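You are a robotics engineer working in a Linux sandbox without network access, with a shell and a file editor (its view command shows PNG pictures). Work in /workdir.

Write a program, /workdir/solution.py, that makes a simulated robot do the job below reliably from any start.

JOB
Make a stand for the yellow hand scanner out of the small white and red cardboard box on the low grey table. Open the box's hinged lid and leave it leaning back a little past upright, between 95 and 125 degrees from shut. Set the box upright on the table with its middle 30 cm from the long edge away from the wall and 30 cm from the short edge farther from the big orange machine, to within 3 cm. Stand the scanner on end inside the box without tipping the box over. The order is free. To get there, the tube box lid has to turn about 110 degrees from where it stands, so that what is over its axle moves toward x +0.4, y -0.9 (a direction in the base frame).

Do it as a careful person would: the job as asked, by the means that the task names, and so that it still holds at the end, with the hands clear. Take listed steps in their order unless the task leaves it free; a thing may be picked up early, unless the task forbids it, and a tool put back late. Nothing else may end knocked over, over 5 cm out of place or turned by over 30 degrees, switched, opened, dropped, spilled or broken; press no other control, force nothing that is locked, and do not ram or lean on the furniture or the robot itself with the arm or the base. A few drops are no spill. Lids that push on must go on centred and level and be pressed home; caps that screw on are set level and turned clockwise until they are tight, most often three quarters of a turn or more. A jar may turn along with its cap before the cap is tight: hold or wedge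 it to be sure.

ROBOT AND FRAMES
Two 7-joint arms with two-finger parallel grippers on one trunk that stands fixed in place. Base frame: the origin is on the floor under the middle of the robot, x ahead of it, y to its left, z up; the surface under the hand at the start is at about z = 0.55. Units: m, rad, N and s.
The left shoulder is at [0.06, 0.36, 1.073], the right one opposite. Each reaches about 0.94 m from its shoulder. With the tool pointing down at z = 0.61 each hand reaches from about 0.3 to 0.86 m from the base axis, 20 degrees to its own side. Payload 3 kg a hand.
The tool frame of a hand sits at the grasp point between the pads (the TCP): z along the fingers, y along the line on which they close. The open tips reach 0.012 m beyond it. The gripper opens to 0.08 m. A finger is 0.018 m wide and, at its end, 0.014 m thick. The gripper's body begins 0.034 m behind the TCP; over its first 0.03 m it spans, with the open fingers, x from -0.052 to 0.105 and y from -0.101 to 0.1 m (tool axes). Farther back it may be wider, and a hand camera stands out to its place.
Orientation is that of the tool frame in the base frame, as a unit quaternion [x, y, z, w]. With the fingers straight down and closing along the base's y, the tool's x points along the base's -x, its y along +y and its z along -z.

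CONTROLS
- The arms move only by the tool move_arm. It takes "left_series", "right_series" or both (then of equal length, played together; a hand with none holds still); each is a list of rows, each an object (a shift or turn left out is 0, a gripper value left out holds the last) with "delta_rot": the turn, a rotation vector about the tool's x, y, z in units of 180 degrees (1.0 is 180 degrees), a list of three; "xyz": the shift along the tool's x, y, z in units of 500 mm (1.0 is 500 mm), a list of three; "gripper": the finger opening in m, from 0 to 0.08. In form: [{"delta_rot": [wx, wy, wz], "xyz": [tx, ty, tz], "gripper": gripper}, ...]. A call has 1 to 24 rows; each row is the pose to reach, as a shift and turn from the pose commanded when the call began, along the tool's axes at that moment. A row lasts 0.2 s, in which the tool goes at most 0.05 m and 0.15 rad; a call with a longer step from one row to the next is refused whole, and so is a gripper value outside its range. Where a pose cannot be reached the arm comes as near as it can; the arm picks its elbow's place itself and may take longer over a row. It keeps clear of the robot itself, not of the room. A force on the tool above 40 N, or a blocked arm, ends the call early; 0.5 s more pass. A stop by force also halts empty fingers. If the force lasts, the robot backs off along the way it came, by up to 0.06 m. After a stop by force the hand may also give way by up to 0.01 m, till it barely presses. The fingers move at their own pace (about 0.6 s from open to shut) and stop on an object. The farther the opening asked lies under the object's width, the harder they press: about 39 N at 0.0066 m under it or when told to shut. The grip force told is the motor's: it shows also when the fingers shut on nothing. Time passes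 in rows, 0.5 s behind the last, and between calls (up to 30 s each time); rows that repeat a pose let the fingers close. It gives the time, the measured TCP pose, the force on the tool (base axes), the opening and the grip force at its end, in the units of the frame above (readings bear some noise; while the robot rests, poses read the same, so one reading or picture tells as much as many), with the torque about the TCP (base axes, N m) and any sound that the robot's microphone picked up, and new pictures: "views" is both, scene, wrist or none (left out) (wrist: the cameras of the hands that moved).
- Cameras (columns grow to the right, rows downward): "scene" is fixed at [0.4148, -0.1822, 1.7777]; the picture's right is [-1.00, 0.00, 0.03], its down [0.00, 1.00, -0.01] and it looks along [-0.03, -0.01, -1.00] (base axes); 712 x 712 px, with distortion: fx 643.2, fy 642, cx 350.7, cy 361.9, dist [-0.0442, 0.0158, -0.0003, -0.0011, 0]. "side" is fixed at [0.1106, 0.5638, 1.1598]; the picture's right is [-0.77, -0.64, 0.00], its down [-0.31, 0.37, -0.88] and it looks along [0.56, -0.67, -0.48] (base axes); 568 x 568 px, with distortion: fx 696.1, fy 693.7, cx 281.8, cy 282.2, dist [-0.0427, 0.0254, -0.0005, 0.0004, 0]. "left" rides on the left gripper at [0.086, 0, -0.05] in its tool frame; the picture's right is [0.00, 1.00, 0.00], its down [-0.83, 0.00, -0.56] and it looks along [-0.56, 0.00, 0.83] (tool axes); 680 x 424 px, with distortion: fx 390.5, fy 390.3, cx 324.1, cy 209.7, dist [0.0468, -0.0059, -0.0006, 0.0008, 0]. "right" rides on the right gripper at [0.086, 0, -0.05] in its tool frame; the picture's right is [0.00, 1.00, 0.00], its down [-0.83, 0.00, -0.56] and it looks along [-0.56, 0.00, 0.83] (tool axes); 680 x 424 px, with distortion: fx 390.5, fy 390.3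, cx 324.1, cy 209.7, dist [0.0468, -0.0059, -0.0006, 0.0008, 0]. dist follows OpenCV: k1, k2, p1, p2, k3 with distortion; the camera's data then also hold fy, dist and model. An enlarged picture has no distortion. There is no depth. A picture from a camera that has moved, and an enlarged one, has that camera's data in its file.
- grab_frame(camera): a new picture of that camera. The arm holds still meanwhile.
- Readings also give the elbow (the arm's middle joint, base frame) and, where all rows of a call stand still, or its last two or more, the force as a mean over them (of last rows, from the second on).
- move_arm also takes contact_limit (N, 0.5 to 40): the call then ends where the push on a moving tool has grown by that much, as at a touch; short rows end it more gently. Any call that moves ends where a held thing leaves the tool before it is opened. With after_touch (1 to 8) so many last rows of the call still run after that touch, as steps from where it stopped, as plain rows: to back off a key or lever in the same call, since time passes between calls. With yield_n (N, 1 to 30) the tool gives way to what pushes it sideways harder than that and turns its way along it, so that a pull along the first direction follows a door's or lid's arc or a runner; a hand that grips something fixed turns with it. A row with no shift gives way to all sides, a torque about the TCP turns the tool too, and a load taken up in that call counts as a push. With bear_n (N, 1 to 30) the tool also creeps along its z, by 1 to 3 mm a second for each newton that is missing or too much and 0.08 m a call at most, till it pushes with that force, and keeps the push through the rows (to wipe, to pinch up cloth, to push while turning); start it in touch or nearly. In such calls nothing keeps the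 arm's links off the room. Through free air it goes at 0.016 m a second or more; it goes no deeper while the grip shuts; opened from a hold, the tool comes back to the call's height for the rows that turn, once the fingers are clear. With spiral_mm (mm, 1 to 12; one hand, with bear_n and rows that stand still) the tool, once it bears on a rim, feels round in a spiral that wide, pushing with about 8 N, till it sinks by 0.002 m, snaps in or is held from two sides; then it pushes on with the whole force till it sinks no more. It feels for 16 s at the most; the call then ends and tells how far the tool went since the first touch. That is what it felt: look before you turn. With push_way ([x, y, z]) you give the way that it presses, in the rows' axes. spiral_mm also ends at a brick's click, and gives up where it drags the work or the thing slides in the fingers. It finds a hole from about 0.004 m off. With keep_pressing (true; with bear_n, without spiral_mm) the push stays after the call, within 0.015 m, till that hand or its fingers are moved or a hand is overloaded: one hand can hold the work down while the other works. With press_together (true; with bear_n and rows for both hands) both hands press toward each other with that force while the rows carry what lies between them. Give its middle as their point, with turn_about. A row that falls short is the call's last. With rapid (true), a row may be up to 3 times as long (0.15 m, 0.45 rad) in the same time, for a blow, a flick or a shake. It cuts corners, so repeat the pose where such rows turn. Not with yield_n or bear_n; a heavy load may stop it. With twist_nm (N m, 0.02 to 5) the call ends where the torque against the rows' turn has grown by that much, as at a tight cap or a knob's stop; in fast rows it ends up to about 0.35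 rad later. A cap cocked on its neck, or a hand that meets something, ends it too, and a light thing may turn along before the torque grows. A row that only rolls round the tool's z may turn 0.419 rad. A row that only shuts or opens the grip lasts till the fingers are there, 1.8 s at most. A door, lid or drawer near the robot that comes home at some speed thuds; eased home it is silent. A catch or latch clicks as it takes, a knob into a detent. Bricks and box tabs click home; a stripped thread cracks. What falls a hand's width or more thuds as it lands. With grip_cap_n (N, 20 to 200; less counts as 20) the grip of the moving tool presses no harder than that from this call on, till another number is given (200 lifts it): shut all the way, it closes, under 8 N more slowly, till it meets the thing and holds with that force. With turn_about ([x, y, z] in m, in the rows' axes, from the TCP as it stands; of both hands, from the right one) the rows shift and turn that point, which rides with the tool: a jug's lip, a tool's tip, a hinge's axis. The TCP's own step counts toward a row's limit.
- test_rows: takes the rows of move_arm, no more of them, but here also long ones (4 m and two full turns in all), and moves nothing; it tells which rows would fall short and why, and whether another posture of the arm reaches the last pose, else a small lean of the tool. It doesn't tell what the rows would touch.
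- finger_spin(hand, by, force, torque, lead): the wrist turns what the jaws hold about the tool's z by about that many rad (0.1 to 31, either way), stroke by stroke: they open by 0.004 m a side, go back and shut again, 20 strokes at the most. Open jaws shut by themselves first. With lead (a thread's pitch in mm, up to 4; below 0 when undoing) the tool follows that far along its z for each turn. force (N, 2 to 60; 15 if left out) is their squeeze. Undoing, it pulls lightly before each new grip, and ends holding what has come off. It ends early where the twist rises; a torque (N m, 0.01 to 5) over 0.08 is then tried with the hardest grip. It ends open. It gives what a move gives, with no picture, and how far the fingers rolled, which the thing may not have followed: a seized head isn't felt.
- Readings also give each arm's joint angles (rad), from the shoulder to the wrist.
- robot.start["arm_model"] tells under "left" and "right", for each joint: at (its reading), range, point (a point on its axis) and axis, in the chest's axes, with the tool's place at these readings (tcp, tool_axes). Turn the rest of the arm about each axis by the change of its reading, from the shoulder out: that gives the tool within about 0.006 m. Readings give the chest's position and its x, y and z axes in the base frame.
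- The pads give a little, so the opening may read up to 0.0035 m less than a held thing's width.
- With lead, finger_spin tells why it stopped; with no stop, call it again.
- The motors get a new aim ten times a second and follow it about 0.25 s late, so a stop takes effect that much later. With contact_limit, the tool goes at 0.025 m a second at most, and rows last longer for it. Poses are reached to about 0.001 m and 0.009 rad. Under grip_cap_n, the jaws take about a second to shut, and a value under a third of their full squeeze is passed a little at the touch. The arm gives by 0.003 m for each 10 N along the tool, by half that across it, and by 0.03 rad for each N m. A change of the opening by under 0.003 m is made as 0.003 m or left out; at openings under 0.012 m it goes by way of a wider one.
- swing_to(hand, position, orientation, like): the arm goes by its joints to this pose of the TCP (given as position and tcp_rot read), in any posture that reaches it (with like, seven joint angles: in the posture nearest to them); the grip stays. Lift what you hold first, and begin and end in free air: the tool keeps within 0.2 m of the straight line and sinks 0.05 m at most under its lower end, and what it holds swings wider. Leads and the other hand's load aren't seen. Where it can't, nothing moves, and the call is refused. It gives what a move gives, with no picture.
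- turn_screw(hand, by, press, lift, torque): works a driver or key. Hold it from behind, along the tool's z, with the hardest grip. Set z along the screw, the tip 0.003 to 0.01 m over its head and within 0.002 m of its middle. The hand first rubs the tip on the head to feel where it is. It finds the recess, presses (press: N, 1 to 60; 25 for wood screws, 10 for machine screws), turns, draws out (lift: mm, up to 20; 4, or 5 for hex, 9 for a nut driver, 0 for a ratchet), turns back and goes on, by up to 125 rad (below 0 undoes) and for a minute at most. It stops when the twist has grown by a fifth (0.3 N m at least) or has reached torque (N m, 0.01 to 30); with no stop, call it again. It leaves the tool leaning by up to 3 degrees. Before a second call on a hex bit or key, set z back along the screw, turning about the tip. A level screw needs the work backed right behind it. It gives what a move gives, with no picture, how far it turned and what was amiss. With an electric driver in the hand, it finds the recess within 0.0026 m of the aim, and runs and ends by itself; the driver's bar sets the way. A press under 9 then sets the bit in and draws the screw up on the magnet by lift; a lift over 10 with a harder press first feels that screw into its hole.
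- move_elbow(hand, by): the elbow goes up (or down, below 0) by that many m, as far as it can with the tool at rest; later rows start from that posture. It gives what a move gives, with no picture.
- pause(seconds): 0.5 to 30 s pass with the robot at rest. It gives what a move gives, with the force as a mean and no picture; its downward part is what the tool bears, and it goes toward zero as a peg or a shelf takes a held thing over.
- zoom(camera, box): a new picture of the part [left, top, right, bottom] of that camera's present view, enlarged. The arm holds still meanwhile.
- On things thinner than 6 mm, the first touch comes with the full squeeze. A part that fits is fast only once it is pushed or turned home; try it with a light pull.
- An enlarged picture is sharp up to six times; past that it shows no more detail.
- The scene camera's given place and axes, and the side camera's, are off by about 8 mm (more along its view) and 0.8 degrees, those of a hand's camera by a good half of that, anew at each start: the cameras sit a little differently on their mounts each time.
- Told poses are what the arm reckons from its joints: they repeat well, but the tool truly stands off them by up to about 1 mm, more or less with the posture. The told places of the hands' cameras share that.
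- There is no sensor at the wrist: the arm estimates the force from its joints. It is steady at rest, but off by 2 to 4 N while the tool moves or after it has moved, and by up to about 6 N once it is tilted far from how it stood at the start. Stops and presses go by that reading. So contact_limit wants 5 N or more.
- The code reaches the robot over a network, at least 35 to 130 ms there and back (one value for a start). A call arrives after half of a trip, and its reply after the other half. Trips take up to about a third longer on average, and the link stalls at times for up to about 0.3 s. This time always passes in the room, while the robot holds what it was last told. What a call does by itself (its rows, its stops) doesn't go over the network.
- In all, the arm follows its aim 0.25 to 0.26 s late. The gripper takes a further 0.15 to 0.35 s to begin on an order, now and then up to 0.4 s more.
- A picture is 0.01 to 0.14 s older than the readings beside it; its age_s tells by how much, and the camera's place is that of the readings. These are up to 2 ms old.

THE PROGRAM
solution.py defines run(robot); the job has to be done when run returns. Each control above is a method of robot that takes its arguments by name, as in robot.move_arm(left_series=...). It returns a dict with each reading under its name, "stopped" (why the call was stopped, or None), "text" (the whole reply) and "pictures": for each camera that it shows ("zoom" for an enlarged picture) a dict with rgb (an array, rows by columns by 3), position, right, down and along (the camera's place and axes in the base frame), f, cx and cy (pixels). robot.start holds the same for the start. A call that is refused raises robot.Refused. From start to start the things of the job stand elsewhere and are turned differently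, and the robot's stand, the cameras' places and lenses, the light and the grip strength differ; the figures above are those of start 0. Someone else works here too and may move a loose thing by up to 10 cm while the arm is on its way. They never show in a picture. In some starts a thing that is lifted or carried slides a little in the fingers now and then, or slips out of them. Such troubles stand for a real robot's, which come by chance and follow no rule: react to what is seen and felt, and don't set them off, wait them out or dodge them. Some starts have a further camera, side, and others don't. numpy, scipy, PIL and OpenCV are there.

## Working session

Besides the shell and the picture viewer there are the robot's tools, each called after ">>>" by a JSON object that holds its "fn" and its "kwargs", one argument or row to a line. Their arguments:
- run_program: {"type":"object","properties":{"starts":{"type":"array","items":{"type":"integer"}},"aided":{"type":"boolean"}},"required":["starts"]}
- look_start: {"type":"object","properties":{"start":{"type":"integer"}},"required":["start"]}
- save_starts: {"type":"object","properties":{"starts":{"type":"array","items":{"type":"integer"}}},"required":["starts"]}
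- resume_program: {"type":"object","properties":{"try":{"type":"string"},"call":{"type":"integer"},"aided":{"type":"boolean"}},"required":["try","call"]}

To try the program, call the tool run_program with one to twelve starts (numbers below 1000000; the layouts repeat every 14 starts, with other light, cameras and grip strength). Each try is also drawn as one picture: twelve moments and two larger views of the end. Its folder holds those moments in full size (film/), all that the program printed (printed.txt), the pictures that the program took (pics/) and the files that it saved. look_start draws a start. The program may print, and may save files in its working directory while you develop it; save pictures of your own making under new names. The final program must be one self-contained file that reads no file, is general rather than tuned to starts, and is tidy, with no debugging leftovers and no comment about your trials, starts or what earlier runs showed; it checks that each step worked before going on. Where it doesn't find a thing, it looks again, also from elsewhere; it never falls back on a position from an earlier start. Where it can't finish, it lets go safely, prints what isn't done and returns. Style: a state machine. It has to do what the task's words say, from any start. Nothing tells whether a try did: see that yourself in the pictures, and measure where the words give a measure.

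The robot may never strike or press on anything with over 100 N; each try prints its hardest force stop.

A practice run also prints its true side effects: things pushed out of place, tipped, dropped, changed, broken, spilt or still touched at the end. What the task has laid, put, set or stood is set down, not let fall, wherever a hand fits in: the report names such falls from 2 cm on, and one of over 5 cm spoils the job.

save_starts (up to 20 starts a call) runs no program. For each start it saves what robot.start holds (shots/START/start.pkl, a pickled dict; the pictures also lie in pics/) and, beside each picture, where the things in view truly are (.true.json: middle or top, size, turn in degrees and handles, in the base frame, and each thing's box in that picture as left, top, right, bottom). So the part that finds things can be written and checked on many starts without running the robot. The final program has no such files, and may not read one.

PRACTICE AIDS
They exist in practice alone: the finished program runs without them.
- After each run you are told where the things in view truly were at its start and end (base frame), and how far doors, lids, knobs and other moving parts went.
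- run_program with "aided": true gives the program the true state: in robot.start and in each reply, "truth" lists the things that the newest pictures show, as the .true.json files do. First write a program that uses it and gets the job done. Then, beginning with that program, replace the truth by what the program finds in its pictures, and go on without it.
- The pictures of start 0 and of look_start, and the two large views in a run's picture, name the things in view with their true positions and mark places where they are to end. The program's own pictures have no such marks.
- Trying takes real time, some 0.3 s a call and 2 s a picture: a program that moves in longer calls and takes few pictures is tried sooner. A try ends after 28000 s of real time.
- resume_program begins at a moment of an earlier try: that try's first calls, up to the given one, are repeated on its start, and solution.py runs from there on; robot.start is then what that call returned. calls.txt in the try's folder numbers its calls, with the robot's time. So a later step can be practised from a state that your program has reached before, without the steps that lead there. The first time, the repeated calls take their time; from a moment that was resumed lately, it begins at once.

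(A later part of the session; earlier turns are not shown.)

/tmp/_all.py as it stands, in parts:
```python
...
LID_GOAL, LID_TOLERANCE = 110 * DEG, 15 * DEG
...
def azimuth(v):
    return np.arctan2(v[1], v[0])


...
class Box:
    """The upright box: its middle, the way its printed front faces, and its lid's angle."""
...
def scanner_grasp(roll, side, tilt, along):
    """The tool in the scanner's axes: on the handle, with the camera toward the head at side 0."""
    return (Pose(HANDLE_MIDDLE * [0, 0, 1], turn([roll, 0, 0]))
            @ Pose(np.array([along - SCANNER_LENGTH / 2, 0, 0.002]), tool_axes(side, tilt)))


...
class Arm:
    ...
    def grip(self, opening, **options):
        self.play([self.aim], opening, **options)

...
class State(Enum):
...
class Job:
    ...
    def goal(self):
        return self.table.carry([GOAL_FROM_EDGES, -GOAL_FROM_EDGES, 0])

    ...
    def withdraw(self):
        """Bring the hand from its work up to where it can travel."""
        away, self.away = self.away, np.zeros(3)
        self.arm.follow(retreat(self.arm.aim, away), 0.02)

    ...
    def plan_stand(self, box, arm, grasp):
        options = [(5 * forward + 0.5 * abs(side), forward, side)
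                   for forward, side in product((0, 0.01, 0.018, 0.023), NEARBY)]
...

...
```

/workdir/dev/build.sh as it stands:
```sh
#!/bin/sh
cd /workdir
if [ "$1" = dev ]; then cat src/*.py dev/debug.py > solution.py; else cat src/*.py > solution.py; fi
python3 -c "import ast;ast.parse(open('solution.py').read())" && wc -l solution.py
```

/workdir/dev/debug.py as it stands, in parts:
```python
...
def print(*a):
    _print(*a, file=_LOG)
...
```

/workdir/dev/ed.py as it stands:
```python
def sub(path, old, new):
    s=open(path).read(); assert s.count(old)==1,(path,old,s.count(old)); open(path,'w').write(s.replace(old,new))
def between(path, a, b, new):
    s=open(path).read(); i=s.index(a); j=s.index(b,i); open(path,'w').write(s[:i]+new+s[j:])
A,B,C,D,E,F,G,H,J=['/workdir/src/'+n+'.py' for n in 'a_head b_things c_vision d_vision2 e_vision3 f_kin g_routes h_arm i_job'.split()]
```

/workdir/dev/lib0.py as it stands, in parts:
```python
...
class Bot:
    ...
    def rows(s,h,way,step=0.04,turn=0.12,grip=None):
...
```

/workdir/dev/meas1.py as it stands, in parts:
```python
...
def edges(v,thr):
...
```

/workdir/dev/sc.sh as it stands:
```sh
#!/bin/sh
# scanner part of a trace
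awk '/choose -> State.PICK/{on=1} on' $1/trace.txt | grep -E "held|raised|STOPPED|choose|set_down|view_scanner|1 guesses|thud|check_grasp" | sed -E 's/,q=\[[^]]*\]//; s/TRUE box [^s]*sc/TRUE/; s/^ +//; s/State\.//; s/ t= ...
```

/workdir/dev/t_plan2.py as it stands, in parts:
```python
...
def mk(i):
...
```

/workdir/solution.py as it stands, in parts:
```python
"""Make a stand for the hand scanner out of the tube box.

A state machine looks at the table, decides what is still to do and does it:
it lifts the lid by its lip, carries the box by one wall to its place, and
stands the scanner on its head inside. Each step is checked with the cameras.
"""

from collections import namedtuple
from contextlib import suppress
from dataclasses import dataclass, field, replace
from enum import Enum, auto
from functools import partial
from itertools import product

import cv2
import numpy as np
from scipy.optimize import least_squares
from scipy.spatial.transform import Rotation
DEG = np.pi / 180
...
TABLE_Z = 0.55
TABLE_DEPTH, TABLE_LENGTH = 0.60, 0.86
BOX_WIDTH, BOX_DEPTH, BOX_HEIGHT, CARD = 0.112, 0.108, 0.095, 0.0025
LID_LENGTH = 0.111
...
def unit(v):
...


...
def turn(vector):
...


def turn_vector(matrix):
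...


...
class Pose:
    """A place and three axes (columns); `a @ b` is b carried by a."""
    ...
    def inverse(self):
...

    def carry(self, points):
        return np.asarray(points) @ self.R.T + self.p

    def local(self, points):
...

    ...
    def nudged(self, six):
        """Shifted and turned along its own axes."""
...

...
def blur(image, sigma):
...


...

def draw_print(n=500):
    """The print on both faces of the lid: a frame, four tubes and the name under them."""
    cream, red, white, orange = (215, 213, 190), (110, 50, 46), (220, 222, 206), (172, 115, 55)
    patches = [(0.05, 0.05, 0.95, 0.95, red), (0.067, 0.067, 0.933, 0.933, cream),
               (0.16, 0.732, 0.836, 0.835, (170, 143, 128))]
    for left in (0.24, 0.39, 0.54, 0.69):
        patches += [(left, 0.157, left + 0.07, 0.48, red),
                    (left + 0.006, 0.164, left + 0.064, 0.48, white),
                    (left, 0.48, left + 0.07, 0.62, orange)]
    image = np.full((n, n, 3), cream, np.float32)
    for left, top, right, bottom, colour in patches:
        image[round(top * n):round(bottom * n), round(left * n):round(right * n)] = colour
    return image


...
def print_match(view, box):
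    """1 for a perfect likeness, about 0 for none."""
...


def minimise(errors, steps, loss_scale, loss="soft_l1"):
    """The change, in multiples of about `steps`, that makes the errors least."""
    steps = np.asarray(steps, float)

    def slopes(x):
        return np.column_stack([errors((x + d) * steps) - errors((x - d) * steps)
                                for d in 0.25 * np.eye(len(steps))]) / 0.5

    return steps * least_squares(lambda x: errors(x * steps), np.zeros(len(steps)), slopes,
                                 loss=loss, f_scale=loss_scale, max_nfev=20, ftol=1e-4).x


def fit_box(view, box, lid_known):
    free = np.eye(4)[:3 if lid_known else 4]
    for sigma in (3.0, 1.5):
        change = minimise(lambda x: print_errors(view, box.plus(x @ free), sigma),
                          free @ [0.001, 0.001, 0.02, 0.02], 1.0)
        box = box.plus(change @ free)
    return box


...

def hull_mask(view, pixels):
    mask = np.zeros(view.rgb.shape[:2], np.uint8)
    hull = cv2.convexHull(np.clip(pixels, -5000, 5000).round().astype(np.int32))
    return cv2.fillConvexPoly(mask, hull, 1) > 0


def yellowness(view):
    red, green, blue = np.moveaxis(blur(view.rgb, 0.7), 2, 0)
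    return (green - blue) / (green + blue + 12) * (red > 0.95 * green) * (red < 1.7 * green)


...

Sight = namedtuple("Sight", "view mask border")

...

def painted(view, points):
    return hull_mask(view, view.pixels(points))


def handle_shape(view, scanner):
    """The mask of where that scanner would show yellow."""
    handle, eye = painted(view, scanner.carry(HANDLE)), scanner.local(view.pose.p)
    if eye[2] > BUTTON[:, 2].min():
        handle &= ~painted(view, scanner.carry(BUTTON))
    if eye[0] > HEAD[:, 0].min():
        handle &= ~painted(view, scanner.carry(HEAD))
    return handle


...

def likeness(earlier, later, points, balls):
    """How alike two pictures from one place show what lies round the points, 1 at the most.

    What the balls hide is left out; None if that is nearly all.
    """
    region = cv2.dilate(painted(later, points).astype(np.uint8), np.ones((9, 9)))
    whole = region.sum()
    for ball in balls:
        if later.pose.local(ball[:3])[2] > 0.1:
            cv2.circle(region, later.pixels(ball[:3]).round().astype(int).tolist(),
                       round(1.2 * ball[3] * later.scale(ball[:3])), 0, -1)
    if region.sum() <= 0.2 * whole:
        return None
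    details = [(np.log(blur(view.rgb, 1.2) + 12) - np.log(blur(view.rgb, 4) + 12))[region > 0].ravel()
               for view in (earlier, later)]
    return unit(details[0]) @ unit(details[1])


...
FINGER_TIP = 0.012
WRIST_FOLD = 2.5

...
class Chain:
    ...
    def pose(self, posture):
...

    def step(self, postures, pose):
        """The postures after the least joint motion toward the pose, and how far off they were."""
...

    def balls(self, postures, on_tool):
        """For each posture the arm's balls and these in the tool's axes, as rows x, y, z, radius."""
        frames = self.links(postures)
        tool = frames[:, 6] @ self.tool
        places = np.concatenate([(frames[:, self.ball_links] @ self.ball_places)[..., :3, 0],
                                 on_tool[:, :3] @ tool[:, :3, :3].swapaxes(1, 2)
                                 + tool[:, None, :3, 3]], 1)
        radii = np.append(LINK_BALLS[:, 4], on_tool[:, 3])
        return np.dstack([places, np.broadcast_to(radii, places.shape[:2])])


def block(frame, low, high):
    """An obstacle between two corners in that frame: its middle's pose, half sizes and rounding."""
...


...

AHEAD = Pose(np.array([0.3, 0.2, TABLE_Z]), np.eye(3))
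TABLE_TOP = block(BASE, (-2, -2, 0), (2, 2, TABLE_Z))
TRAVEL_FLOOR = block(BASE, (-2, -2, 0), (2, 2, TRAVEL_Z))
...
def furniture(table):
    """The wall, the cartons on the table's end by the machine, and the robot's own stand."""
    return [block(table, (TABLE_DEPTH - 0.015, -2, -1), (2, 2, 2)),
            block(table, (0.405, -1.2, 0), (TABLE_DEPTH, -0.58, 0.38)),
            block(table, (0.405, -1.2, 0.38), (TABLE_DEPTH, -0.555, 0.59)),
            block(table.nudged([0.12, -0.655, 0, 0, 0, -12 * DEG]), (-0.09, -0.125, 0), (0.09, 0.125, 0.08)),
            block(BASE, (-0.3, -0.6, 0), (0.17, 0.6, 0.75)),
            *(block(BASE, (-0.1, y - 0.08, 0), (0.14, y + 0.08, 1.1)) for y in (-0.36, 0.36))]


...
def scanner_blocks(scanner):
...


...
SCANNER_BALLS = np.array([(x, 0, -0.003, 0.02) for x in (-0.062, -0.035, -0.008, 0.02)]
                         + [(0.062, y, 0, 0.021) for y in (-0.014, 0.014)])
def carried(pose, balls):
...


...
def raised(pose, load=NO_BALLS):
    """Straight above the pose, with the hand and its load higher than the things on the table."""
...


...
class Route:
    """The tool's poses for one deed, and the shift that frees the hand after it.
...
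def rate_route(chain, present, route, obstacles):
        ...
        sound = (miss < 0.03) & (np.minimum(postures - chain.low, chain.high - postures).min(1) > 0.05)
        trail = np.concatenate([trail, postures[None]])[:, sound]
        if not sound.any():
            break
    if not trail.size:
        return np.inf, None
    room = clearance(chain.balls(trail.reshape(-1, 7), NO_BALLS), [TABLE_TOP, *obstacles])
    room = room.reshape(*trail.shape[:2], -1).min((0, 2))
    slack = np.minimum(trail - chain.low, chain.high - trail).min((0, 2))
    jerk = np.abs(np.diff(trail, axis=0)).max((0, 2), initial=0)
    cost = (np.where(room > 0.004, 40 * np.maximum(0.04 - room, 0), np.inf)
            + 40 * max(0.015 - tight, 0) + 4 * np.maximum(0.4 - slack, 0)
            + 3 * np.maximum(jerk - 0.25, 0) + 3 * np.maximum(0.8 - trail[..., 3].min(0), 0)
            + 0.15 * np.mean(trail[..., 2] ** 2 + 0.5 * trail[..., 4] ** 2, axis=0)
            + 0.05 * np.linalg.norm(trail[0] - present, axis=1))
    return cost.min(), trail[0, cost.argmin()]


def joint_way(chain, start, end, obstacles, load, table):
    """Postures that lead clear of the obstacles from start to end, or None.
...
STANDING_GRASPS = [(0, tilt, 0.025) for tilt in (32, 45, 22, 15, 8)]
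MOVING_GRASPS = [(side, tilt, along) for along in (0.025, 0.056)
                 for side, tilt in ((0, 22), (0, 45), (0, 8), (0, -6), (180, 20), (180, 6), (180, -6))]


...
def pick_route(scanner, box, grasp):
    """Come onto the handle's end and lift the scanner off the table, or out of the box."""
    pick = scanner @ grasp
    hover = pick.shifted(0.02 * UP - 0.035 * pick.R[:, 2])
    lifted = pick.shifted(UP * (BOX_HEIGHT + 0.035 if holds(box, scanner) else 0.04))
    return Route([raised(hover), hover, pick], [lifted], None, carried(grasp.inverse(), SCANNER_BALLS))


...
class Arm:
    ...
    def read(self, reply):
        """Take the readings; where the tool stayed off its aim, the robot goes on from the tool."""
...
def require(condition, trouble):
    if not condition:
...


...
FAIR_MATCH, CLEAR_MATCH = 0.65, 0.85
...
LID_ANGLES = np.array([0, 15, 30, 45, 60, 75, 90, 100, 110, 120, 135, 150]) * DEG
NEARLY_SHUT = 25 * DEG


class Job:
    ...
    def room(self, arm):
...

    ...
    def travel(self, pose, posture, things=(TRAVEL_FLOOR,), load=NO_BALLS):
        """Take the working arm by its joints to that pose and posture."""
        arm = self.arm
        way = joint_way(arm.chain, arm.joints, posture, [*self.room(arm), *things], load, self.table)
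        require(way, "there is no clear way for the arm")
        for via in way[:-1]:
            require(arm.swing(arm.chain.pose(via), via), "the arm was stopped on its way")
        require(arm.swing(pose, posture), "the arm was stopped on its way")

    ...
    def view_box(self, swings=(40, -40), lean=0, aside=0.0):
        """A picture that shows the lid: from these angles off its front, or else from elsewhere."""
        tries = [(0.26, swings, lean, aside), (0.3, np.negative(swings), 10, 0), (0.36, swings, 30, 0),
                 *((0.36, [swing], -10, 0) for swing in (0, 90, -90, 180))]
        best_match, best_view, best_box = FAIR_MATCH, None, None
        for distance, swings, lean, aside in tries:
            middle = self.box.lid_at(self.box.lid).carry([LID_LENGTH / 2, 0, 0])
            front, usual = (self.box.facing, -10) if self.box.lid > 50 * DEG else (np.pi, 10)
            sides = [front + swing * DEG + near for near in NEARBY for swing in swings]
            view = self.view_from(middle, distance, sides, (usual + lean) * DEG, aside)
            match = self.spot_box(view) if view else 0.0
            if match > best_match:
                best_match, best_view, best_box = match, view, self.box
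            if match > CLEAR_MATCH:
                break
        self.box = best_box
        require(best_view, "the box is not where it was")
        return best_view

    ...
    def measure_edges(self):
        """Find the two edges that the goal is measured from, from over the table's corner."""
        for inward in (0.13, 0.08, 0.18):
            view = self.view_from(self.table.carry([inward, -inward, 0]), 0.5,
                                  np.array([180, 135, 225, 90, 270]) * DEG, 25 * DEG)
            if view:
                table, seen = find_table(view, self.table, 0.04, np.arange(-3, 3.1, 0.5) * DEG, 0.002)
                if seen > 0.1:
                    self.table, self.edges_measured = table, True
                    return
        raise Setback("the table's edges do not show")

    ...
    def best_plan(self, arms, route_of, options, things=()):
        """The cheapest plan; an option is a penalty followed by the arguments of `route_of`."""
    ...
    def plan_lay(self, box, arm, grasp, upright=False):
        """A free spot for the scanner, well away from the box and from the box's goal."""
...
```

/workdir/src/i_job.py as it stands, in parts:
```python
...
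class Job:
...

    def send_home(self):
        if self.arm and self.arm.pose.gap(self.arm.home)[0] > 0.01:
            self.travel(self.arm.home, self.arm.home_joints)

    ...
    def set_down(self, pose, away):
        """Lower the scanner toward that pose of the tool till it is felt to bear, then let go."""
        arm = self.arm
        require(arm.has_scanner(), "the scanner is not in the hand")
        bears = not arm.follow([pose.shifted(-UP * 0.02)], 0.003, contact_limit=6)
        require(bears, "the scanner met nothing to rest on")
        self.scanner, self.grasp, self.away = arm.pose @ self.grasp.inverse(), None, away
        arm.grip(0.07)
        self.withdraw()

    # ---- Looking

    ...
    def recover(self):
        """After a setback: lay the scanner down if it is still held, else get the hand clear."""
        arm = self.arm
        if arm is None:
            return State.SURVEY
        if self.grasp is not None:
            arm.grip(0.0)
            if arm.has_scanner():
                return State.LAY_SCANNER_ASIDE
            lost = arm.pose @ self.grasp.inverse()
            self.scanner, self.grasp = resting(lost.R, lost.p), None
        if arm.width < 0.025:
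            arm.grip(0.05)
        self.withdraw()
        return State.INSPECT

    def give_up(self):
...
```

```bash
cd /workdir && dev/sc.sh runs/016_start45 40 190; dev/sc.sh runs/016_start43 14 190; dev/sc.sh runs/016_start46 14 190
```

```text
[43] choose -> PICK_SCANNER Plan(3.06,right,['Pose([-0.024  0.    -0.001],x=[-0.94   0.     0.342])'])
[47] pick_scanner raised the scanner has been moved
[51] view_scanner Pose([ 0.4377 -0.1035  0.568 ],x=[-0.413  0.911  0.   ]) TRUE [0.437, -0.103, 0.568] yaw 115.0 tilt 0
[55] choose -> PICK_SCANNER Plan(3.03,right,['Pose([-0.024  0.    -0.001],x=[-0.94   0.     0.342])'])
best_scanner 1 views, 1 guesses: 0.903 Pose([ 0.4365 -0.1019  0.568 ],x=[-0.415  0.91   0.   ])
[62] check_grasp -> 0.000 TRUE [0.44, -0.106, 0.568] yaw 114.0 tilt 0
[62] check_grasp -> 0.000 TRUE [0.44, -0.106, 0.568] yaw 114.0 tilt 0
call 63 move_arm STOPPED stopped in row 1 (right hand): the held thing left the tool; the commanded pose is now the measured one
[63] lay_scanner_aside raised the scanner did not come up
[69] view_scanner Pose([ 0.4405 -0.1067  0.568 ],x=[-0.396  0.918  0.   ]) TRUE [0.44, -0.106, 0.568] yaw 114.0 tilt 0
[73] choose -> PICK_SCANNER Plan(3.03,right,['Pose([-0.024  0.    -0.001],x=[-0.94   0.     0.342])'])
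best_scanner 1 views, 1 guesses: 0.903 Pose([ 0.4391 -0.1057  0.568 ],x=[-0.401  0.916  0.   ])
call 80 move_arm STOPPED stopped in row 5 (right hand): the held thing left the tool; the commanded pose is now the measured one
[80] pick_scanner raised the scanner did not come up
[86] view_scanner Pose([ 0.4407 -0.1106  0.568 ],x=[-0.38   0.925  0.   ]) TRUE [0.44, -0.11, 0.568] yaw 113.0 tilt 0
[90] choose -> PICK_SCANNER Plan(3.03,right,['Pose([-0.024  0.    -0.001],x=[-0.94   0.     0.342])'])
best_scanner 1 views, 1 guesses: 0.901 Pose([ 0.4396 -0.1093  0.568 ],x=[-0.383  0.924  0.   ])
[97] check_grasp -> 0.000 TRUE [0.44, -0.11, 0.608] yaw 113.0 tilt 0
[97] check_grasp -> 0.000 TRUE [0.44, -0.11, 0.608] yaw 113.0 tilt 0
[100] check_grasp -> 0.000 TRUE [0.377, 0.115, 0.814] yaw -170.0 tilt 0
call 102 move_arm STOPPED stopped in row 12 (right hand)
[104] set_down Pose([0.3772 0.1155 0.568 ],x=[-0.985 -0.17   0.002])
[109] view_scanner Pose([0.377 0.115 0.568],x=[-0.985 -0.174  0.   ]) TRUE [0.377, 0.116, 0.568] yaw -170.0 tilt 0
[113] choose -> MOVE_BOX Plan(1.51,right,['[ 0.5995 -0.1027  0.55  ]', '-1.582', '((0.05275, 0), 1.5707963267948966)', '0.010'])
[129] view_scanner Pose([0.3769 0.1149 0.568 ],x=[-0.985 -0.174  0.   ]) TRUE [0.377, 0.116, 0.568] yaw -170.0 tilt 0
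[139] choose -> INSPECT Plan(0.95,left,['Pose([-0.055  0.    -0.001],x=[0.848 0.    0.53 ])'])
[153] view_scanner Pose([0.3779 0.1135 0.568 ],x=[-0.98  -0.199  0.   ]) TRUE [0.377, 0.116, 0.568] yaw -170.0 tilt 0
[157] choose -> PICK_SCANNER Plan(0.27,left,['Pose([-0.055  0.    -0.001],x=[0.848 0.    0.53 ])'])
best_scanner 1 views, 1 guesses: 0.904 Pose([0.3807 0.1118 0.568 ],x=[-0.981 -0.196  0.   ])
find_grasp held 0.98 dp [-2.6  0.  -0.6] tilt 32.0>31.0 true dp [ 0.5 -2.2  0.3] true tilt 0
[165] check_grasp -> 0.000 TRUE [0.377, 0.116, 0.608] yaw -170.0 tilt 0
find_grasp held 0.95 dp [-2.5 -0.  -0.3] tilt 32.0>32.5 true dp [ 0.6 -0.4  0.9] true tilt 90
[172] check_grasp -> 0.000 TRUE [0.633, -0.039, 0.747] yaw -58.0 tilt 90
find_grasp held 0.96 dp [-2.8  0.  -1.3] tilt 32.0>34.0 true dp [ 0.4 -0.9 -0.2] true tilt 90
[175] check_grasp -> 0.000 TRUE [0.599, -0.101, 0.747] yaw -59.0 tilt 90
call 177 move_arm STOPPED stopped in row 13 (left hand)
[179] set_down Pose([ 0.5984 -0.1013  0.6332],x=[-0.007  0.006 -1.   ])
[185] view_scanner Pose([ 0.5967 -0.1022  0.63  ],x=[ 0.  0. -1.]) TRUE [0.598, -0.101, 0.632] yaw 60.0 tilt 90
[189] choose -> CLEAR_HANDS Plan(0.27,left,['Pose([-0.055  0.    -0.001],x=[0.848 0.    0.53 ])'])
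[61] choose -> PICK_SCANNER Plan(3.10,left,['Pose([-0.024  0.    -0.001],x=[0.927 0.    0.375])'])
best_scanner 1 views, 1 guesses: 0.932 Pose([0.6689 0.1711 0.568 ],x=[0.261 0.965 0.   ])
find_grasp held 0.97 dp [-0.6  0.  -1.2] tilt 22.0>22.2 true dp [-0.1 -0.4 -0.1] true tilt 0
[71] check_grasp -> 0.000 TRUE [0.67, 0.17, 0.608] yaw 75.0 tilt 0
find_grasp held 0.97 dp [-0.2  0.  -1.1] tilt 22.0>22.5 true dp [-0.1 -0.4 -0.1] true tilt 0
[72] check_grasp -> 0.000 TRUE [0.67, 0.17, 0.608] yaw 75.0 tilt 0
find_grasp held 0.97 dp [-0.   0.  -2.1] tilt 22.0>25.7 true dp [0.6 0.1 0.3] true tilt 0
[78] check_grasp -> 0.000 TRUE [0.69, 0.146, 0.814] yaw -120.0 tilt 0
call 80 move_arm STOPPED stopped in row 12 (left hand)
[82] set_down Pose([0.6905 0.1458 0.5683],x=[-0.503 -0.864 -0.001])
[85] view_scanner Pose([0.6906 0.1437 0.568 ],x=[-0.5   -0.866  0.   ]) TRUE [0.69, 0.146, 0.568] yaw -120.0 tilt 0
[93] choose -> MOVE_BOX Plan(1.90,left,['[ 0.6025 -0.0522  0.55  ]', '2.822', '((0.05275, 0), 1.5707963267948966)', '0.010'])
call 105 move_arm STOPPED stopped in row 3 (left hand)
[110] view_scanner Pose([0.6906 0.1437 0.568 ],x=[-0.499 -0.867  0.   ]) TRUE [0.69, 0.146, 0.568] yaw -120.0 tilt 0
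[42] choose -> PICK_SCANNER Plan(2.42,right,['Pose([-0.024  0.    -0.001],x=[0.927 0.    0.375])'])
best_scanner 1 views, 1 guesses: 0.922 Pose([0.3792 0.0685 0.568 ],x=[0.688 0.726 0.   ])
find_grasp held 0.96 dp [-0.4  0.  -0.9] tilt 22.0>25.0 true dp [-0.5  0.2  0.8] true tilt 0
[52] check_grasp -> 0.000 TRUE [0.379, 0.068, 0.609] yaw 47.0 tilt 0
find_grasp held 0.96 dp [-0.6  0.  -1.1] tilt 22.0>25.2 true dp [-0.5  0.2 -0.2] true tilt 0
[53] check_grasp -> 0.000 TRUE [0.379, 0.068, 0.608] yaw 47.0 tilt 0
find_grasp held 0.97 dp [-0.2  0.  -1.1] tilt 22.0>24.5 true dp [-0.1 -0.3  0.6] true tilt 0
[59] check_grasp -> 0.000 TRUE [0.327, -0.006, 0.814] yaw -170.0 tilt 0
call 61 move_arm STOPPED stopped in row 12 (right hand)
[63] set_down Pose([ 0.3281 -0.0054  0.5677],x=[-0.985 -0.175 -0.   ])
[66] view_scanner Pose([ 0.3274 -0.0061  0.568 ],x=[-0.984 -0.175  0.   ]) TRUE [0.327, -0.006, 0.568] yaw -170.0 tilt 0
[70] choose -> MOVE_BOX Plan(1.39,right,['[ 0.552 -0.152  0.55 ]', '1.783', '((0.012, -0.05475), 0)', '0.010'])
[86] view_scanner Pose([ 0.3274 -0.0061  0.568 ],x=[-0.984 -0.178  0.   ]) TRUE [0.327, -0.006, 0.568] yaw -170.0 tilt 0
[90] choose -> PICK_SCANNER Plan(0.84,right,['Pose([-0.055  0.    -0.001],x=[0.927 0.    0.375])'])
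```

```bash
cd /workdir && awk 'length>100{print FILENAME":"FNR":"$0}' src/*.py; grep -n "#" src/*.py | grep -v -- "-----" | cut -c1-170
```

```text
src/b_things.py:25:        walls = product((-BOX_DEPTH / 2, BOX_DEPTH / 2), (-BOX_WIDTH / 2, BOX_WIDTH / 2), (0, BOX_HEIGHT))
src/c_vision.py:168:        change = minimise(errors, [0.001] * 3 + [0.004] * 3 + [*free @ [0.001, 0.001, 0.02, 0.02]], 1.0)
src/d_vision2.py:187:        return (np.sum(1.5 * yellow[inside] - 0.5) + 25 * edges[inside != np.roll(inside, 1, 1)].sum()
src/d_vision2.py:213:    details = [(np.log(blur(view.rgb, 1.2) + 12) - np.log(blur(view.rgb, 4) + 12))[region > 0].ravel()
src/e_vision3.py:2:    """Lightness and two hues, scaled so that a step of 1 sets another surface off from the table."""
src/f_kin.py:85:        """For each posture the arm's balls and these in the tool's axes, as rows x, y, z, radius."""
src/f_kin.py:103:    each = [np.linalg.norm(np.maximum(np.abs(pose.local(balls[..., :3])) - half, 0), axis=-1) - radius
src/f_kin.py:124:            block(table.nudged([0.12, -0.655, 0, 0, 0, -12 * DEG]), (-0.09, -0.125, 0), (0.09, 0.125, 0.08)),
src/f_kin.py:162:        filled += [Pose(a.p + (b.p - a.p) * k / n, a.R @ turn(spin * k / n)) for k in range(1, n + 1)]
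src/f_kin.py:191:    """The cost of the best posture to begin the route in, and that posture; infinite if none does."""
src/f_kin.py:208:        sound = (miss < 0.03) & (np.minimum(postures - chain.low, chain.high - postures).min(1) > 0.05)
src/g_routes.py:16:                 for side, tilt in ((0, 22), (0, 45), (0, 8), (0, -6), (180, 20), (180, 6), (180, -6))]
src/g_routes.py:88:    return Route([raised(hover), hover, pick], [lifted], None, carried(grasp.inverse(), SCANNER_BALLS))
src/h_arm.py:39:            rows.append({"xyz": (step.p / 0.5).tolist(), "delta_rot": (turn_vector(step.R) / np.pi).tolist()})
src/i_job.py:40:        self.troubles = (Setback, robot.Refused, ValueError)  # The last: a fit that has no solution.
src/i_job.py:91:        way = joint_way(arm.chain, arm.joints, posture, [*self.room(arm), *things], load, self.table)
src/i_job.py:165:        tries = [(0.26, swings, lean, aside), (0.3, np.negative(swings), 10, 0), (0.36, swings, 30, 0),
src/i_job.py:184:        views = [self.view_box([45], -5, 0.05), self.view_box([0], 20), self.view_box([-45], 0, -0.05)]
src/i_job.py:186:        require(all(print_match(view, box) > FAIR_MATCH for view in views), "the box has been moved")
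src/i_job.py:195:                table, seen = find_table(view, self.table, 0.04, np.arange(-3, 3.1, 0.5) * DEG, 0.002)
src/i_job.py:247:        """See that the scanner is still in the hand; how far it has slipped since the last check."""
src/i_job.py:287:        return self.best_plan(self.arms, partial(lid_route, box), options, scanner_blocks(self.scanner))
src/i_job.py:327:        """The best way to pick the scanner up, given the plan `then(box, arm, grasp)` that follows."""
src/i_job.py:524:        plan = self.plan_lay(self.box, arm, self.grasp) or self.plan_lay(self.box, arm, self.grasp, True)
src/a_head.py:24:# What the job asks for.
src/a_head.py:28:# Sizes of the things, in m.
src/a_head.py:36:# Between deeds the hands stay above this height, which is over the open lid.
src/a_head.py:41:# Geometry
src/b_things.py:2:# The things
src/b_things.py:40:# The scanner's frame lies at its middle: x toward the head, z out of the button's side.
src/c_vision.py:2:# Vision
src/f_kin.py:2:# Reach and room
src/f_kin.py:5:# Balls that cover the right arm with all joints at 0: link, place from the shoulder, radius.
src/f_kin.py:12:# Balls in the tool's axes: the gripper's body with its camera, and the open fingers.
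src/f_kin.py:200:        # A load that is close to something already may stay as close, but come no closer.
src/g_routes.py:2:# Routes
src/g_routes.py:5:# The fingertip's distance from the hinge over the lid's angle: it begins at the lip and slides in.
src/g_routes.py:8:# Where the fingers can pinch a wall, in the box's axes, and on which side the camera then is.
src/g_routes.py:12:# Grasps that can stand the scanner, and such that only move it: the camera's side, the hand's
src/g_routes.py:13:# tilt, and how far from the handle's end the pads lie. None of them reaches the button.
src/g_routes.py:48:    last = LID_GOAL + 0.04 * (LID_GOAL - box.lid)  # The light box gives way a little.
src/h_arm.py:2:# The arms
src/i_job.py:2:# The job
src/i_job.py:40:        self.troubles = (Setback, robot.Refused, ValueError)  # The last: a fit that has no solution.
src/i_job.py:42:        self.arm = None             # The working arm; the other one waits at home.
src/i_job.py:45:        self.watched = None         # The idle hand's picture of the box, and what hid parts of it.
src/i_job.py:48:        self.grasp = None           # The tool in the scanner's axes while it is held.
src/i_job.py:49:        self.away = np.zeros(3)     # The shift that frees the hand from its present work.
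src/i_job.py:63:    # ---- What is known
src/i_job.py:86:    # ---- Getting about
src/i_job.py:124:    # ---- Looking
src/i_job.py:259:    # ---- Planning
src/i_job.py:381:    # ---- States
```

```bash
cd /workdir && cp -r src /tmp/src_before_tidy && cat > /tmp/e5.py <<'EOF'
import sys; sys.path.insert(0,'dev')
from ed import *
BAR='# '+'-'*74+'\n'
def head(t): return BAR+'# '+t+'\n'+BAR+'\n'
between(A,'"""Make a stand','from collections','''"""Make a stand for the hand scanner out of the tube box.

A state machine (class Job) looks at the table, chooses what is still to do,
does it and looks again:

    SURVEY -> INSPECT -> CHOOSE -> one deed -> INSPECT -> ... -> CLEAR_HANDS

    OPEN_LID            swing the lid up by its lip
    MOVE_BOX            carry the box by one wall to its place
    STAND_SCANNER       after PICK_SCANNER: set it on its head inside the box
    DRAG_BOX            slide the shut box to where its lid can be reached
    LAY_SCANNER_ASIDE   after PICK_SCANNER: put it where it is better to grasp

A step that fails its check leads to RECOVER, and too many of them to GIVE_UP.
"""

''')
sub(B,'''        walls = product((-BOX_DEPTH / 2, BOX_DEPTH / 2), (-BOX_WIDTH / 2, BOX_WIDTH / 2), (0, BOX_HEIGHT))
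        lip = [(LID_LENGTH, y, 0) for y in (-BOX_WIDTH / 2, BOX_WIDTH / 2)]
''','''        sides = (-BOX_WIDTH / 2, BOX_WIDTH / 2)
        walls = product((-BOX_DEPTH / 2, BOX_DEPTH / 2), sides, (0, BOX_HEIGHT))
        lip = [(LID_LENGTH, y, 0) for y in sides]
''')
sub(C,'# Vision\n','# Pictures\n')
# minimise belongs with the general tools
s=open(C).read(); i=s.index('def minimise'); j=s.index('def fit_box'); m=s[i:j]; s=s[:i]+s[j:]
s=s.replace('def draw_print',m+head('Finding the box')+'BOX_STEPS = np.array([0.001, 0.001, 0.02, 0.02])\n\n\ndef draw_print'); open(C,'w').write(s)
sub(C,'free @ [0.001, 0.001, 0.02, 0.02], 1.0)\n        box','free @ BOX_STEPS, 1.0)\n        box')
sub(C,'[*free @ [0.001, 0.001, 0.02, 0.02]]','[*free @ BOX_STEPS]')
sub(C,'def fit_box(view, box, lid_known):\n','def fit_box(view, box, lid_known):\n    """The box, near the given one, whose lid is most like the picture."""\n')
# likeness belongs with the box
s=open(D).read(); i=s.index('def likeness'); lk=s[i:]; s=s[:i]
i=s.index('def hull_mask'); j=s.index('def yellowness'); hm=s[i:j]; s=s[:i]+s[j:]
i=s.index('def painted'); j=s.index('def handle_shape'); pt=s[i:j]; s=s[:i]+s[j:]
open(D,'w').write(head('Finding the scanner')+s)
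pt=pt.replace('points):\n','points):\n    """The mask of the hull round these points."""\n')
sub(C,'def minimise',hm+pt+lk+'def minimise')
sub(C,'''    details = [(np.log(blur(view.rgb, 1.2) + 12) - np.log(blur(view.rgb, 4) + 12))[region > 0].ravel()
               for view in (earlier, later)]
    return unit(details[0]) @ unit(details[1])
''','''    before, after = (np.log(blur(view.rgb, 1.2) + 12) - np.log(blur(view.rgb, 4) + 12)
                     for view in (earlier, later))
    return unit(before[region > 0].ravel()) @ unit(after[region > 0].ravel())
''')
sub(D,'''        return (np.sum(1.5 * yellow[inside] - 0.5) + 25 * edges[inside != np.roll(inside, 1, 1)].sum()
                - 1e5 * np.linalg.norm(slip[:3]))
''','''        rim = inside != np.roll(inside, 1, 1)
        return (np.sum(1.5 * yellow[inside] - 0.5) + 25 * edges[rim].sum()
                - 1e5 * np.linalg.norm(slip[:3]))
''')
sub(D,'Sight = namedtuple','# A yellow patch in a view, with pixels along its border.\nSight = namedtuple')
s=open(E).read(); open(E,'w').write(head('Finding the table')+s)
sub(E,'Lightness and two hues, scaled so that a step of 1 sets another surface off from the table.','Lightness and two hues, scaled so that other surfaces differ from the table by about 1.')
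sub(F,"For each posture the arm's balls and these in the tool's axes, as rows x, y, z, radius.","For each posture the arm's balls and those on the tool, as rows x, y, z, radius.")
sub(F,'''    each = [np.linalg.norm(np.maximum(np.abs(pose.local(balls[..., :3])) - half, 0), axis=-1) - radius
''','''    places = balls[..., :3]
    each = [np.linalg.norm(np.maximum(np.abs(pose.local(places)) - half, 0), axis=-1) - radius
''')
sub(F,'''    return [block(table, (TABLE_DEPTH - 0.015''','''    bundle = table.nudged([0.12, -0.655, 0, 0, 0, -12 * DEG])
    return [block(table, (TABLE_DEPTH - 0.015''')
sub(F,'block(table.nudged([0.12, -0.655, 0, 0, 0, -12 * DEG]), (-0.09','block(bundle, (-0.09')
sub(F,'''        filled += [Pose(a.p + (b.p - a.p) * k / n, a.R @ turn(spin * k / n)) for k in range(1, n + 1)]
''','''        filled += [Pose(a.p + (b.p - a.p) * k / n, a.R @ turn(spin * k / n))
                   for k in range(1, n + 1)]
''')
sub(F,'The cost of the best posture to begin the route in, and that posture; infinite if none does.','The cost of the route (infinite if it cannot be done) and the posture to begin it in.')
sub(F,'''        sound = (miss < 0.03) & (np.minimum(postures - chain.low, chain.high - postures).min(1) > 0.05)
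''','''        sound = (miss < 0.03) & (chain.slack(postures) > 0.05)
''')
sub(F,'''    slack = np.minimum(trail - chain.low, chain.high - trail).min((0, 2))
''','''    slack = chain.slack(trail).min(0)
''')
sub(F,'''    def balls(self, postures, on_tool):''','''    def slack(self, postures):
        """How far each posture keeps from the joints' limits."""
        return np.minimum(postures - self.low, self.high - postures).min(-1)

    def balls(self, postures, on_tool):''')
sub(F,'WRIST_FOLD = 2.5','WRIST_FOLD = 2.5    # The sixth joint is kept under this angle.')
sub(F,'''AHEAD = Pose(np.array([0.3, 0.2, TABLE_Z]), np.eye(3))
''','')
sub(J,'''NEARLY_SHUT = 25 * DEG
''','''NEARLY_SHUT = 25 * DEG
AHEAD = Pose(np.array([0.3, 0.2, TABLE_Z]), np.eye(3))  # The table's corner is sought round here.
''')
sub(G,'''MOVING_GRASPS = [(side, tilt, along) for along in (0.025, 0.056)
                 for side, tilt in ((0, 22), (0, 45), (0, 8), (0, -6), (180, 20), (180, 6), (180, -6))]
''','''MOVING_GRASPS = [(side, tilt, along) for along in (0.025, 0.056)
                 for side, tilts in ((0, (22, 45, 8, -6)), (180, (20, 6, -6))) for tilt in tilts]
''')
sub(G,'''    return Route([raised(hover), hover, pick], [lifted], None, carried(grasp.inverse(), SCANNER_BALLS))
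''','''    return Route([raised(hover), hover, pick], [lifted],
                 None, carried(grasp.inverse(), SCANNER_BALLS))
''')
sub(G,"Come onto the handle's end and lift","Come onto the handle and lift")
sub(H,'''            rows.append({"xyz": (step.p / 0.5).tolist(), "delta_rot": (turn_vector(step.R) / np.pi).tolist()})
''','''            rows.append({"xyz": (step.p / 0.5).tolist(),
                         "delta_rot": (turn_vector(step.R) / np.pi).tolist()})
''')
sub(J,'''(Setback, robot.Refused, ValueError)  # The last: a fit that has no solution.''','''(Setback, robot.Refused, ValueError)  # The last is for a fit that fails.''')
sub(J,'''        arm = self.arm
        way = joint_way(arm.chain, arm.joints, posture, [*self.room(arm), *things], load, self.table)
''','''        arm = self.arm
        obstacles = [*self.room(arm), *things]
        way = joint_way(arm.chain, arm.joints, posture, obstacles, load, self.table)
''')
sub(J,'''        tries = [(0.26, swings, lean, aside), (0.3, np.negative(swings), 10, 0), (0.36, swings, 30, 0),
                 *((0.36, [swing], -10, 0) for swing in (0, 90, -90, 180))]
''','''        spots = [(0.26, swings, lean, aside), (0.3, np.negative(swings), 10, 0),
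                 (0.36, swings, 30, 0), *((0.36, [swing], -10, 0) for swing in (0, 90, -90, 180))]
''')
sub(J,'aside in tries:','aside in spots:')
sub(J,'''        views = [self.view_box([45], -5, 0.05), self.view_box([0], 20), self.view_box([-45], 0, -0.05)]
''','''        views = [self.view_box([swing], lean, aside)
                 for swing, lean, aside in ((45, -5, 0.05), (0, 20, 0.0), (-45, 0, -0.05))]
''')
sub(J,'''require(all(print_match(view, box) > FAIR_MATCH for view in views), "the box''','''require(min(print_match(view, box) for view in views) > FAIR_MATCH, "the box''')
sub(J,'''        for inward in (0.13, 0.08, 0.18):
''','''        yaws = np.arange(-3, 3.1, 0.5) * DEG
        for inward in (0.13, 0.08, 0.18):
''')
sub(J,'0.04, np.arange(-3, 3.1, 0.5) * DEG, 0.002)','0.04, yaws, 0.002)')
sub(J,'See that the scanner is still in the hand; how far it has slipped since the last check.','See that the scanner is still held; how far it has slipped since the last check.')
sub(J,'''        return self.best_plan(self.arms, partial(lid_route, box), options, scanner_blocks(self.scanner))
''','''        return self.best_plan(self.arms, partial(lid_route, box), options,
                              scanner_blocks(self.scanner))
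''')
sub(J,'The best way to pick the scanner up, given the plan `then(box, arm, grasp)` that follows.','The best way to pick the scanner up, with the plan `then(box, arm, grasp)` after it.')
sub(J,'''        plan = self.plan_lay(self.box, arm, self.grasp) or self.plan_lay(self.box, arm, self.grasp, True)
''','''        plan = (self.plan_lay(self.box, arm, self.grasp)
                or self.plan_lay(self.box, arm, self.grasp, upright=True))
''')
EOF
python3 /tmp/e5.py && dev/build.sh && awk 'length>100{print FILENAME":"FNR":"$0}' solution.py; OMP_NUM_THREADS=1 python3 dev/t_sim.py shift "range(3)"; sed -n 150,300p solution.py
```

```text
1674 solution.py
solution.py:1283:        require(min(print_match(view, box) for view in views) > FAIR_MATCH, "the box has been moved")
0 sc [ 0.17 -0.16] -81 z1 box [ 0.3 -0.3] 77 tx0.30 STAND-l1.4 2s
1 sc [ 0.44 -0.07] 80 z1 box [ 0.3 -0.3] 63 tx0.30 STAND-l2.1 1s
2 sc [ 0.26 -0.16] -9 z1 box [ 0.3 -0.3] 85 tx0.35 STAND-l1.4 2s
# The scanner's frame lies at its middle: x toward the head, z out of the button's side.
HANDLE_MIDDLE, HANDLE_HALF = np.array([-0.025, 0, -0.003]), (0.055, 0.018, 0.015)
HEAD_MIDDLE, HEAD_HALF = np.array([0.055, 0, 0]), (0.025, 0.030, 0.018)
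HANDLE = rounded_block(HANDLE_MIDDLE, HANDLE_HALF, 0.007)
HEAD = rounded_block(HEAD_MIDDLE, HEAD_HALF, 0.008)
BUTTON = np.array([[0.004, 0, z] + 0.010 * heading(a * DEG)
                   for z in (0.012, 0.017) for a in range(0, 360, 30)])


def holds(box, scanner):
    """Is one of the scanner's ends down inside the box?"""
    ends = box.foot.local(scanner.carry([HEAD_MIDDLE, -HEAD_MIDDLE]))
    return bool(np.all(np.abs(ends) < [BOX_DEPTH / 2, BOX_WIDTH / 2, 0.07], axis=1).any())


# --------------------------------------------------------------------------
# Pictures
# --------------------------------------------------------------------------

class View:
    """An undistorted picture and the pose of its camera."""

    def __init__(self, picture, mount=np.zeros(6)):
        self.focal = np.array([picture["f"], picture.get("fy", picture["f"])])
        self.centre = np.array([picture["cx"], picture["cy"]])
        lens = np.array([[self.focal[0], 0, self.centre[0]],
                         [0, self.focal[1], self.centre[1]], [0, 0, 1]])
        rgb = np.asarray(picture["rgb"], np.float32)
        self.size = np.array(rgb.shape[1::-1])
        maps = cv2.initUndistortRectifyMap(lens, np.array(picture.get("dist", [0.0] * 5), float),
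                                           None, lens, tuple(self.size), cv2.CV_32FC1)
        self.rgb = cv2.remap(rgb, *maps, cv2.INTER_LINEAR, borderMode=cv2.BORDER_REPLICATE)
        axes = np.column_stack([picture[k] for k in ("right", "down", "along")])
        self.told = Pose(np.array(picture["position"], float), turn(turn_vector(axes)))
        self.remount(mount)

    def remount(self, mount):
        """Correct the told pose by how the camera truly sits on its mount."""
        self.pose = self.told.nudged(mount)

    def pixels(self, points):
        local = self.pose.local(points)
        return local[..., :2] / np.maximum(local[..., 2:], 0.01) * self.focal + self.centre

    def shows(self, pixels, border=4):
        return np.all((pixels > border) & (pixels < self.size - 1 - border), axis=-1)

    def on_level(self, pixels, z):
        """Where the rays through these pixels meet the height z."""
        flat = (np.asarray(pixels) - self.centre) / self.focal
        rays = np.concatenate([flat, np.ones_like(flat[..., :1])], -1) @ self.pose.R.T
        return self.pose.p + rays * (z - self.pose.p[2]) / np.minimum(rays[..., 2:], -0.01)

    def scale(self, point):
        """Pixels to the metre at that point."""
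        return self.focal[0] / max(self.pose.local(point)[2], 0.05)


def blur(image, sigma):
    return cv2.GaussianBlur(image, (0, 0), sigma)


def sample(image, pixels):
    return cv2.remap(image, pixels.astype(np.float32), None, cv2.INTER_LINEAR,
                     borderMode=cv2.BORDER_REPLICATE)


def hull_mask(view, pixels):
    mask = np.zeros(view.rgb.shape[:2], np.uint8)
    hull = cv2.convexHull(np.clip(pixels, -5000, 5000).round().astype(np.int32))
    return cv2.fillConvexPoly(mask, hull, 1) > 0


def painted(view, points):
    """The mask of the hull round these points."""
    return hull_mask(view, view.pixels(points))


def likeness(earlier, later, points, balls):
    """How alike two pictures from one place show what lies round the points, 1 at the most.

    What the balls hide is left out; None if that is nearly all.
    """
    region = cv2.dilate(painted(later, points).astype(np.uint8), np.ones((9, 9)))
    whole = region.sum()
    for ball in balls:
        if later.pose.local(ball[:3])[2] > 0.1:
            cv2.circle(region, later.pixels(ball[:3]).round().astype(int).tolist(),
                       round(1.2 * ball[3] * later.scale(ball[:3])), 0, -1)
    if region.sum() <= 0.2 * whole:
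        return None
    before, after = (np.log(blur(view.rgb, 1.2) + 12) - np.log(blur(view.rgb, 4) + 12)
                     for view in (earlier, later))
    return unit(before[region > 0].ravel()) @ unit(after[region > 0].ravel())


def minimise(errors, steps, loss_scale, loss="soft_l1"):
    """The change, in multiples of about `steps`, that makes the errors least."""
    steps = np.asarray(steps, float)

    def slopes(x):
        return np.column_stack([errors((x + d) * steps) - errors((x - d) * steps)
                                for d in 0.25 * np.eye(len(steps))]) / 0.5

    return steps * least_squares(lambda x: errors(x * steps), np.zeros(len(steps)), slopes,
                                 loss=loss, f_scale=loss_scale, max_nfev=20, ftol=1e-4).x


# --------------------------------------------------------------------------
# Finding the box
# --------------------------------------------------------------------------

BOX_STEPS = np.array([0.001, 0.001, 0.02, 0.02])


def draw_print(n=500):
    """The print on both faces of the lid: a frame, four tubes and the name under them."""
    cream, red, white, orange = (215, 213, 190), (110, 50, 46), (220, 222, 206), (172, 115, 55)
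    patches = [(0.05, 0.05, 0.95, 0.95, red), (0.067, 0.067, 0.933, 0.933, cream),
               (0.16, 0.732, 0.836, 0.835, (170, 143, 128))]
    for left in (0.24, 0.39, 0.54, 0.69):
        patches += [(left, 0.157, left + 0.07, 0.48, red),
                    (left + 0.006, 0.164, left + 0.064, 0.48, white),
                    (left, 0.48, left + 0.07, 0.62, orange)]
    image = np.full((n, n, 3), cream, np.float32)
    for left, top, right, bottom, colour in patches:
        image[round(top * n):round(bottom * n), round(left * n):round(right * n)] = colour
    return image


PRINT = draw_print()


def print_points(box, eye, n):
    """An n by n grid over that face of the lid which is turned to the eye."""
    lid = box.lid_at(box.lid)
    across, down = np.meshgrid(*2 * [(np.arange(n) + 0.5) / n])
    outer = lid.local(eye)[2] > 0
    return lid.carry(np.dstack([(down if outer else 1 - down) * LID_LENGTH,
                                (across - 0.5) * BOX_WIDTH, np.full((n, n), CARD * outer)]))


def light_and_warmth(rgb):
    """Two channels in which a shadow or a colour cast is a mere offset."""
    log = np.log(rgb + 12)
    return np.dstack([log[..., 1], 2 * (log[..., 0] - log[..., 2])])


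def print_pattern(patch, sigma):
    """The detail in a patch of the lid's size, free of shading."""
    return light_and_warmth(blur(patch, sigma)) - light_and_warmth(blur(patch, 4 * sigma))
```

```bash
cd /workdir && cat > /tmp/e6.py <<'EOF'
import sys; sys.path.insert(0,'dev')
from ed import *
sub(J,'''        require(min(print_match(view, box) for view in views) > FAIR_MATCH, "the box has been moved")
''','''        worst = min(print_match(view, box) for view in views)
        require(worst > FAIR_MATCH, "the box has been moved")
''')
sub(J,'''    def send_home(self):''','''    def let_go(self):
        """Open the fingers if they pinch the box or nothing, and take the hand up."""
        if self.arm.width < 0.025:
            self.arm.grip(0.05)
        self.withdraw()

    def send_home(self):''')
sub(J,'''        if arm.width < 0.025:
            arm.grip(0.05)
        self.withdraw()
        return State.INSPECT
''','''        self.let_go()
        return State.INSPECT
''')
sub(J,'''            if arm:
                self.withdraw()
''','''            if arm:
                self.let_go()
''')
EOF
python3 /tmp/e6.py; cat > dev/t_lay.py <<'EOF'
import sys; sys.path.insert(0,'dev')
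exec(open('dev/t_sim.py').read().split("if __name__=='__main__':\n    kind")[0])
for i in eval(sys.argv[1]):
    j=mk(i); out=[]
    for arm in j.arms:
        facing=azimuth(j.goal-arm.chain.points[0])+120*DEG*arm.outward; box=Box(*j.goal[:2],facing,LID_GOAL); s=''
        for tilt in (-60,-45,-30,-15,0,8,15,22,32,45,60,75):
            g=scanner_grasp(0,0,tilt*DEG,0.025)
            s+=('S' if j.plan_stand(box,arm,g) else '-')+('f' if j.plan_lay(box,arm,g) else 'u' if j.plan_lay(box,arm,g,True) else 'X')+' '
        out.append(arm.hand[0]+': '+s)
    print(i,j.goal[:2].round(2),*out,flush=True)
EOF
(OMP_NUM_THREADS=1 python3 dev/t_lay.py "[0,1,2]" > /tmp/s1.txt 2>&1 & OMP_NUM_THREADS=1 python3 dev/t_lay.py "[3,4,5]" > /tmp/s2.txt 2>&1; wait); cat /tmp/s1.txt /tmp/s2.txt
```

```text
0 [ 0.6  -0.15] l: -X -X -X -f -f Sf Sf Sf Sf Sf Su Su  r: -X -X -X -f -f Sf Sf Sf Sf Sf Su Su 
1 [ 0.6  -0.05] l: -X -X -X -f -f Sf Sf Sf Sf Sf Su Su  r: -X -X -X -f -f Sf Sf Sf Sf Sf Su Su 
2 [ 0.65 -0.05] l: -X -X -X -f -f Sf Sf Sf Sf Sf Su Su  r: -X -X -X -f -f Sf Sf Sf Sf Sf Su Su 
3 [ 0.6 -0.1] l: -X -X -X -f -f Sf Sf Sf Sf Sf Su Su  r: -X -X -X -f -f Sf Sf Sf Sf Sf Su Su 
4 [ 0.55 -0.15] l: -X -X -X -f -f Sf Sf Sf Sf Sf Su Su  r: -X -X -X -f -f Sf Sf Sf Sf Sf Su Su 
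5 [ 0.65 -0.1 ] l: -X -X -X -f -f Sf Sf Sf Sf Sf Su Su  r: -X -X -X -f -f Sf Sf Sf Sf Sf Su Su 
```

```bash
cd /workdir && dev/build.sh && awk 'length>100' solution.py | wc -l; grep -nE "truth|open\(|pickle|FAULT|FORCED|development" solution.py; cp solution.py dev/final_v1.py
```

```text
1679 solution.py
0
```

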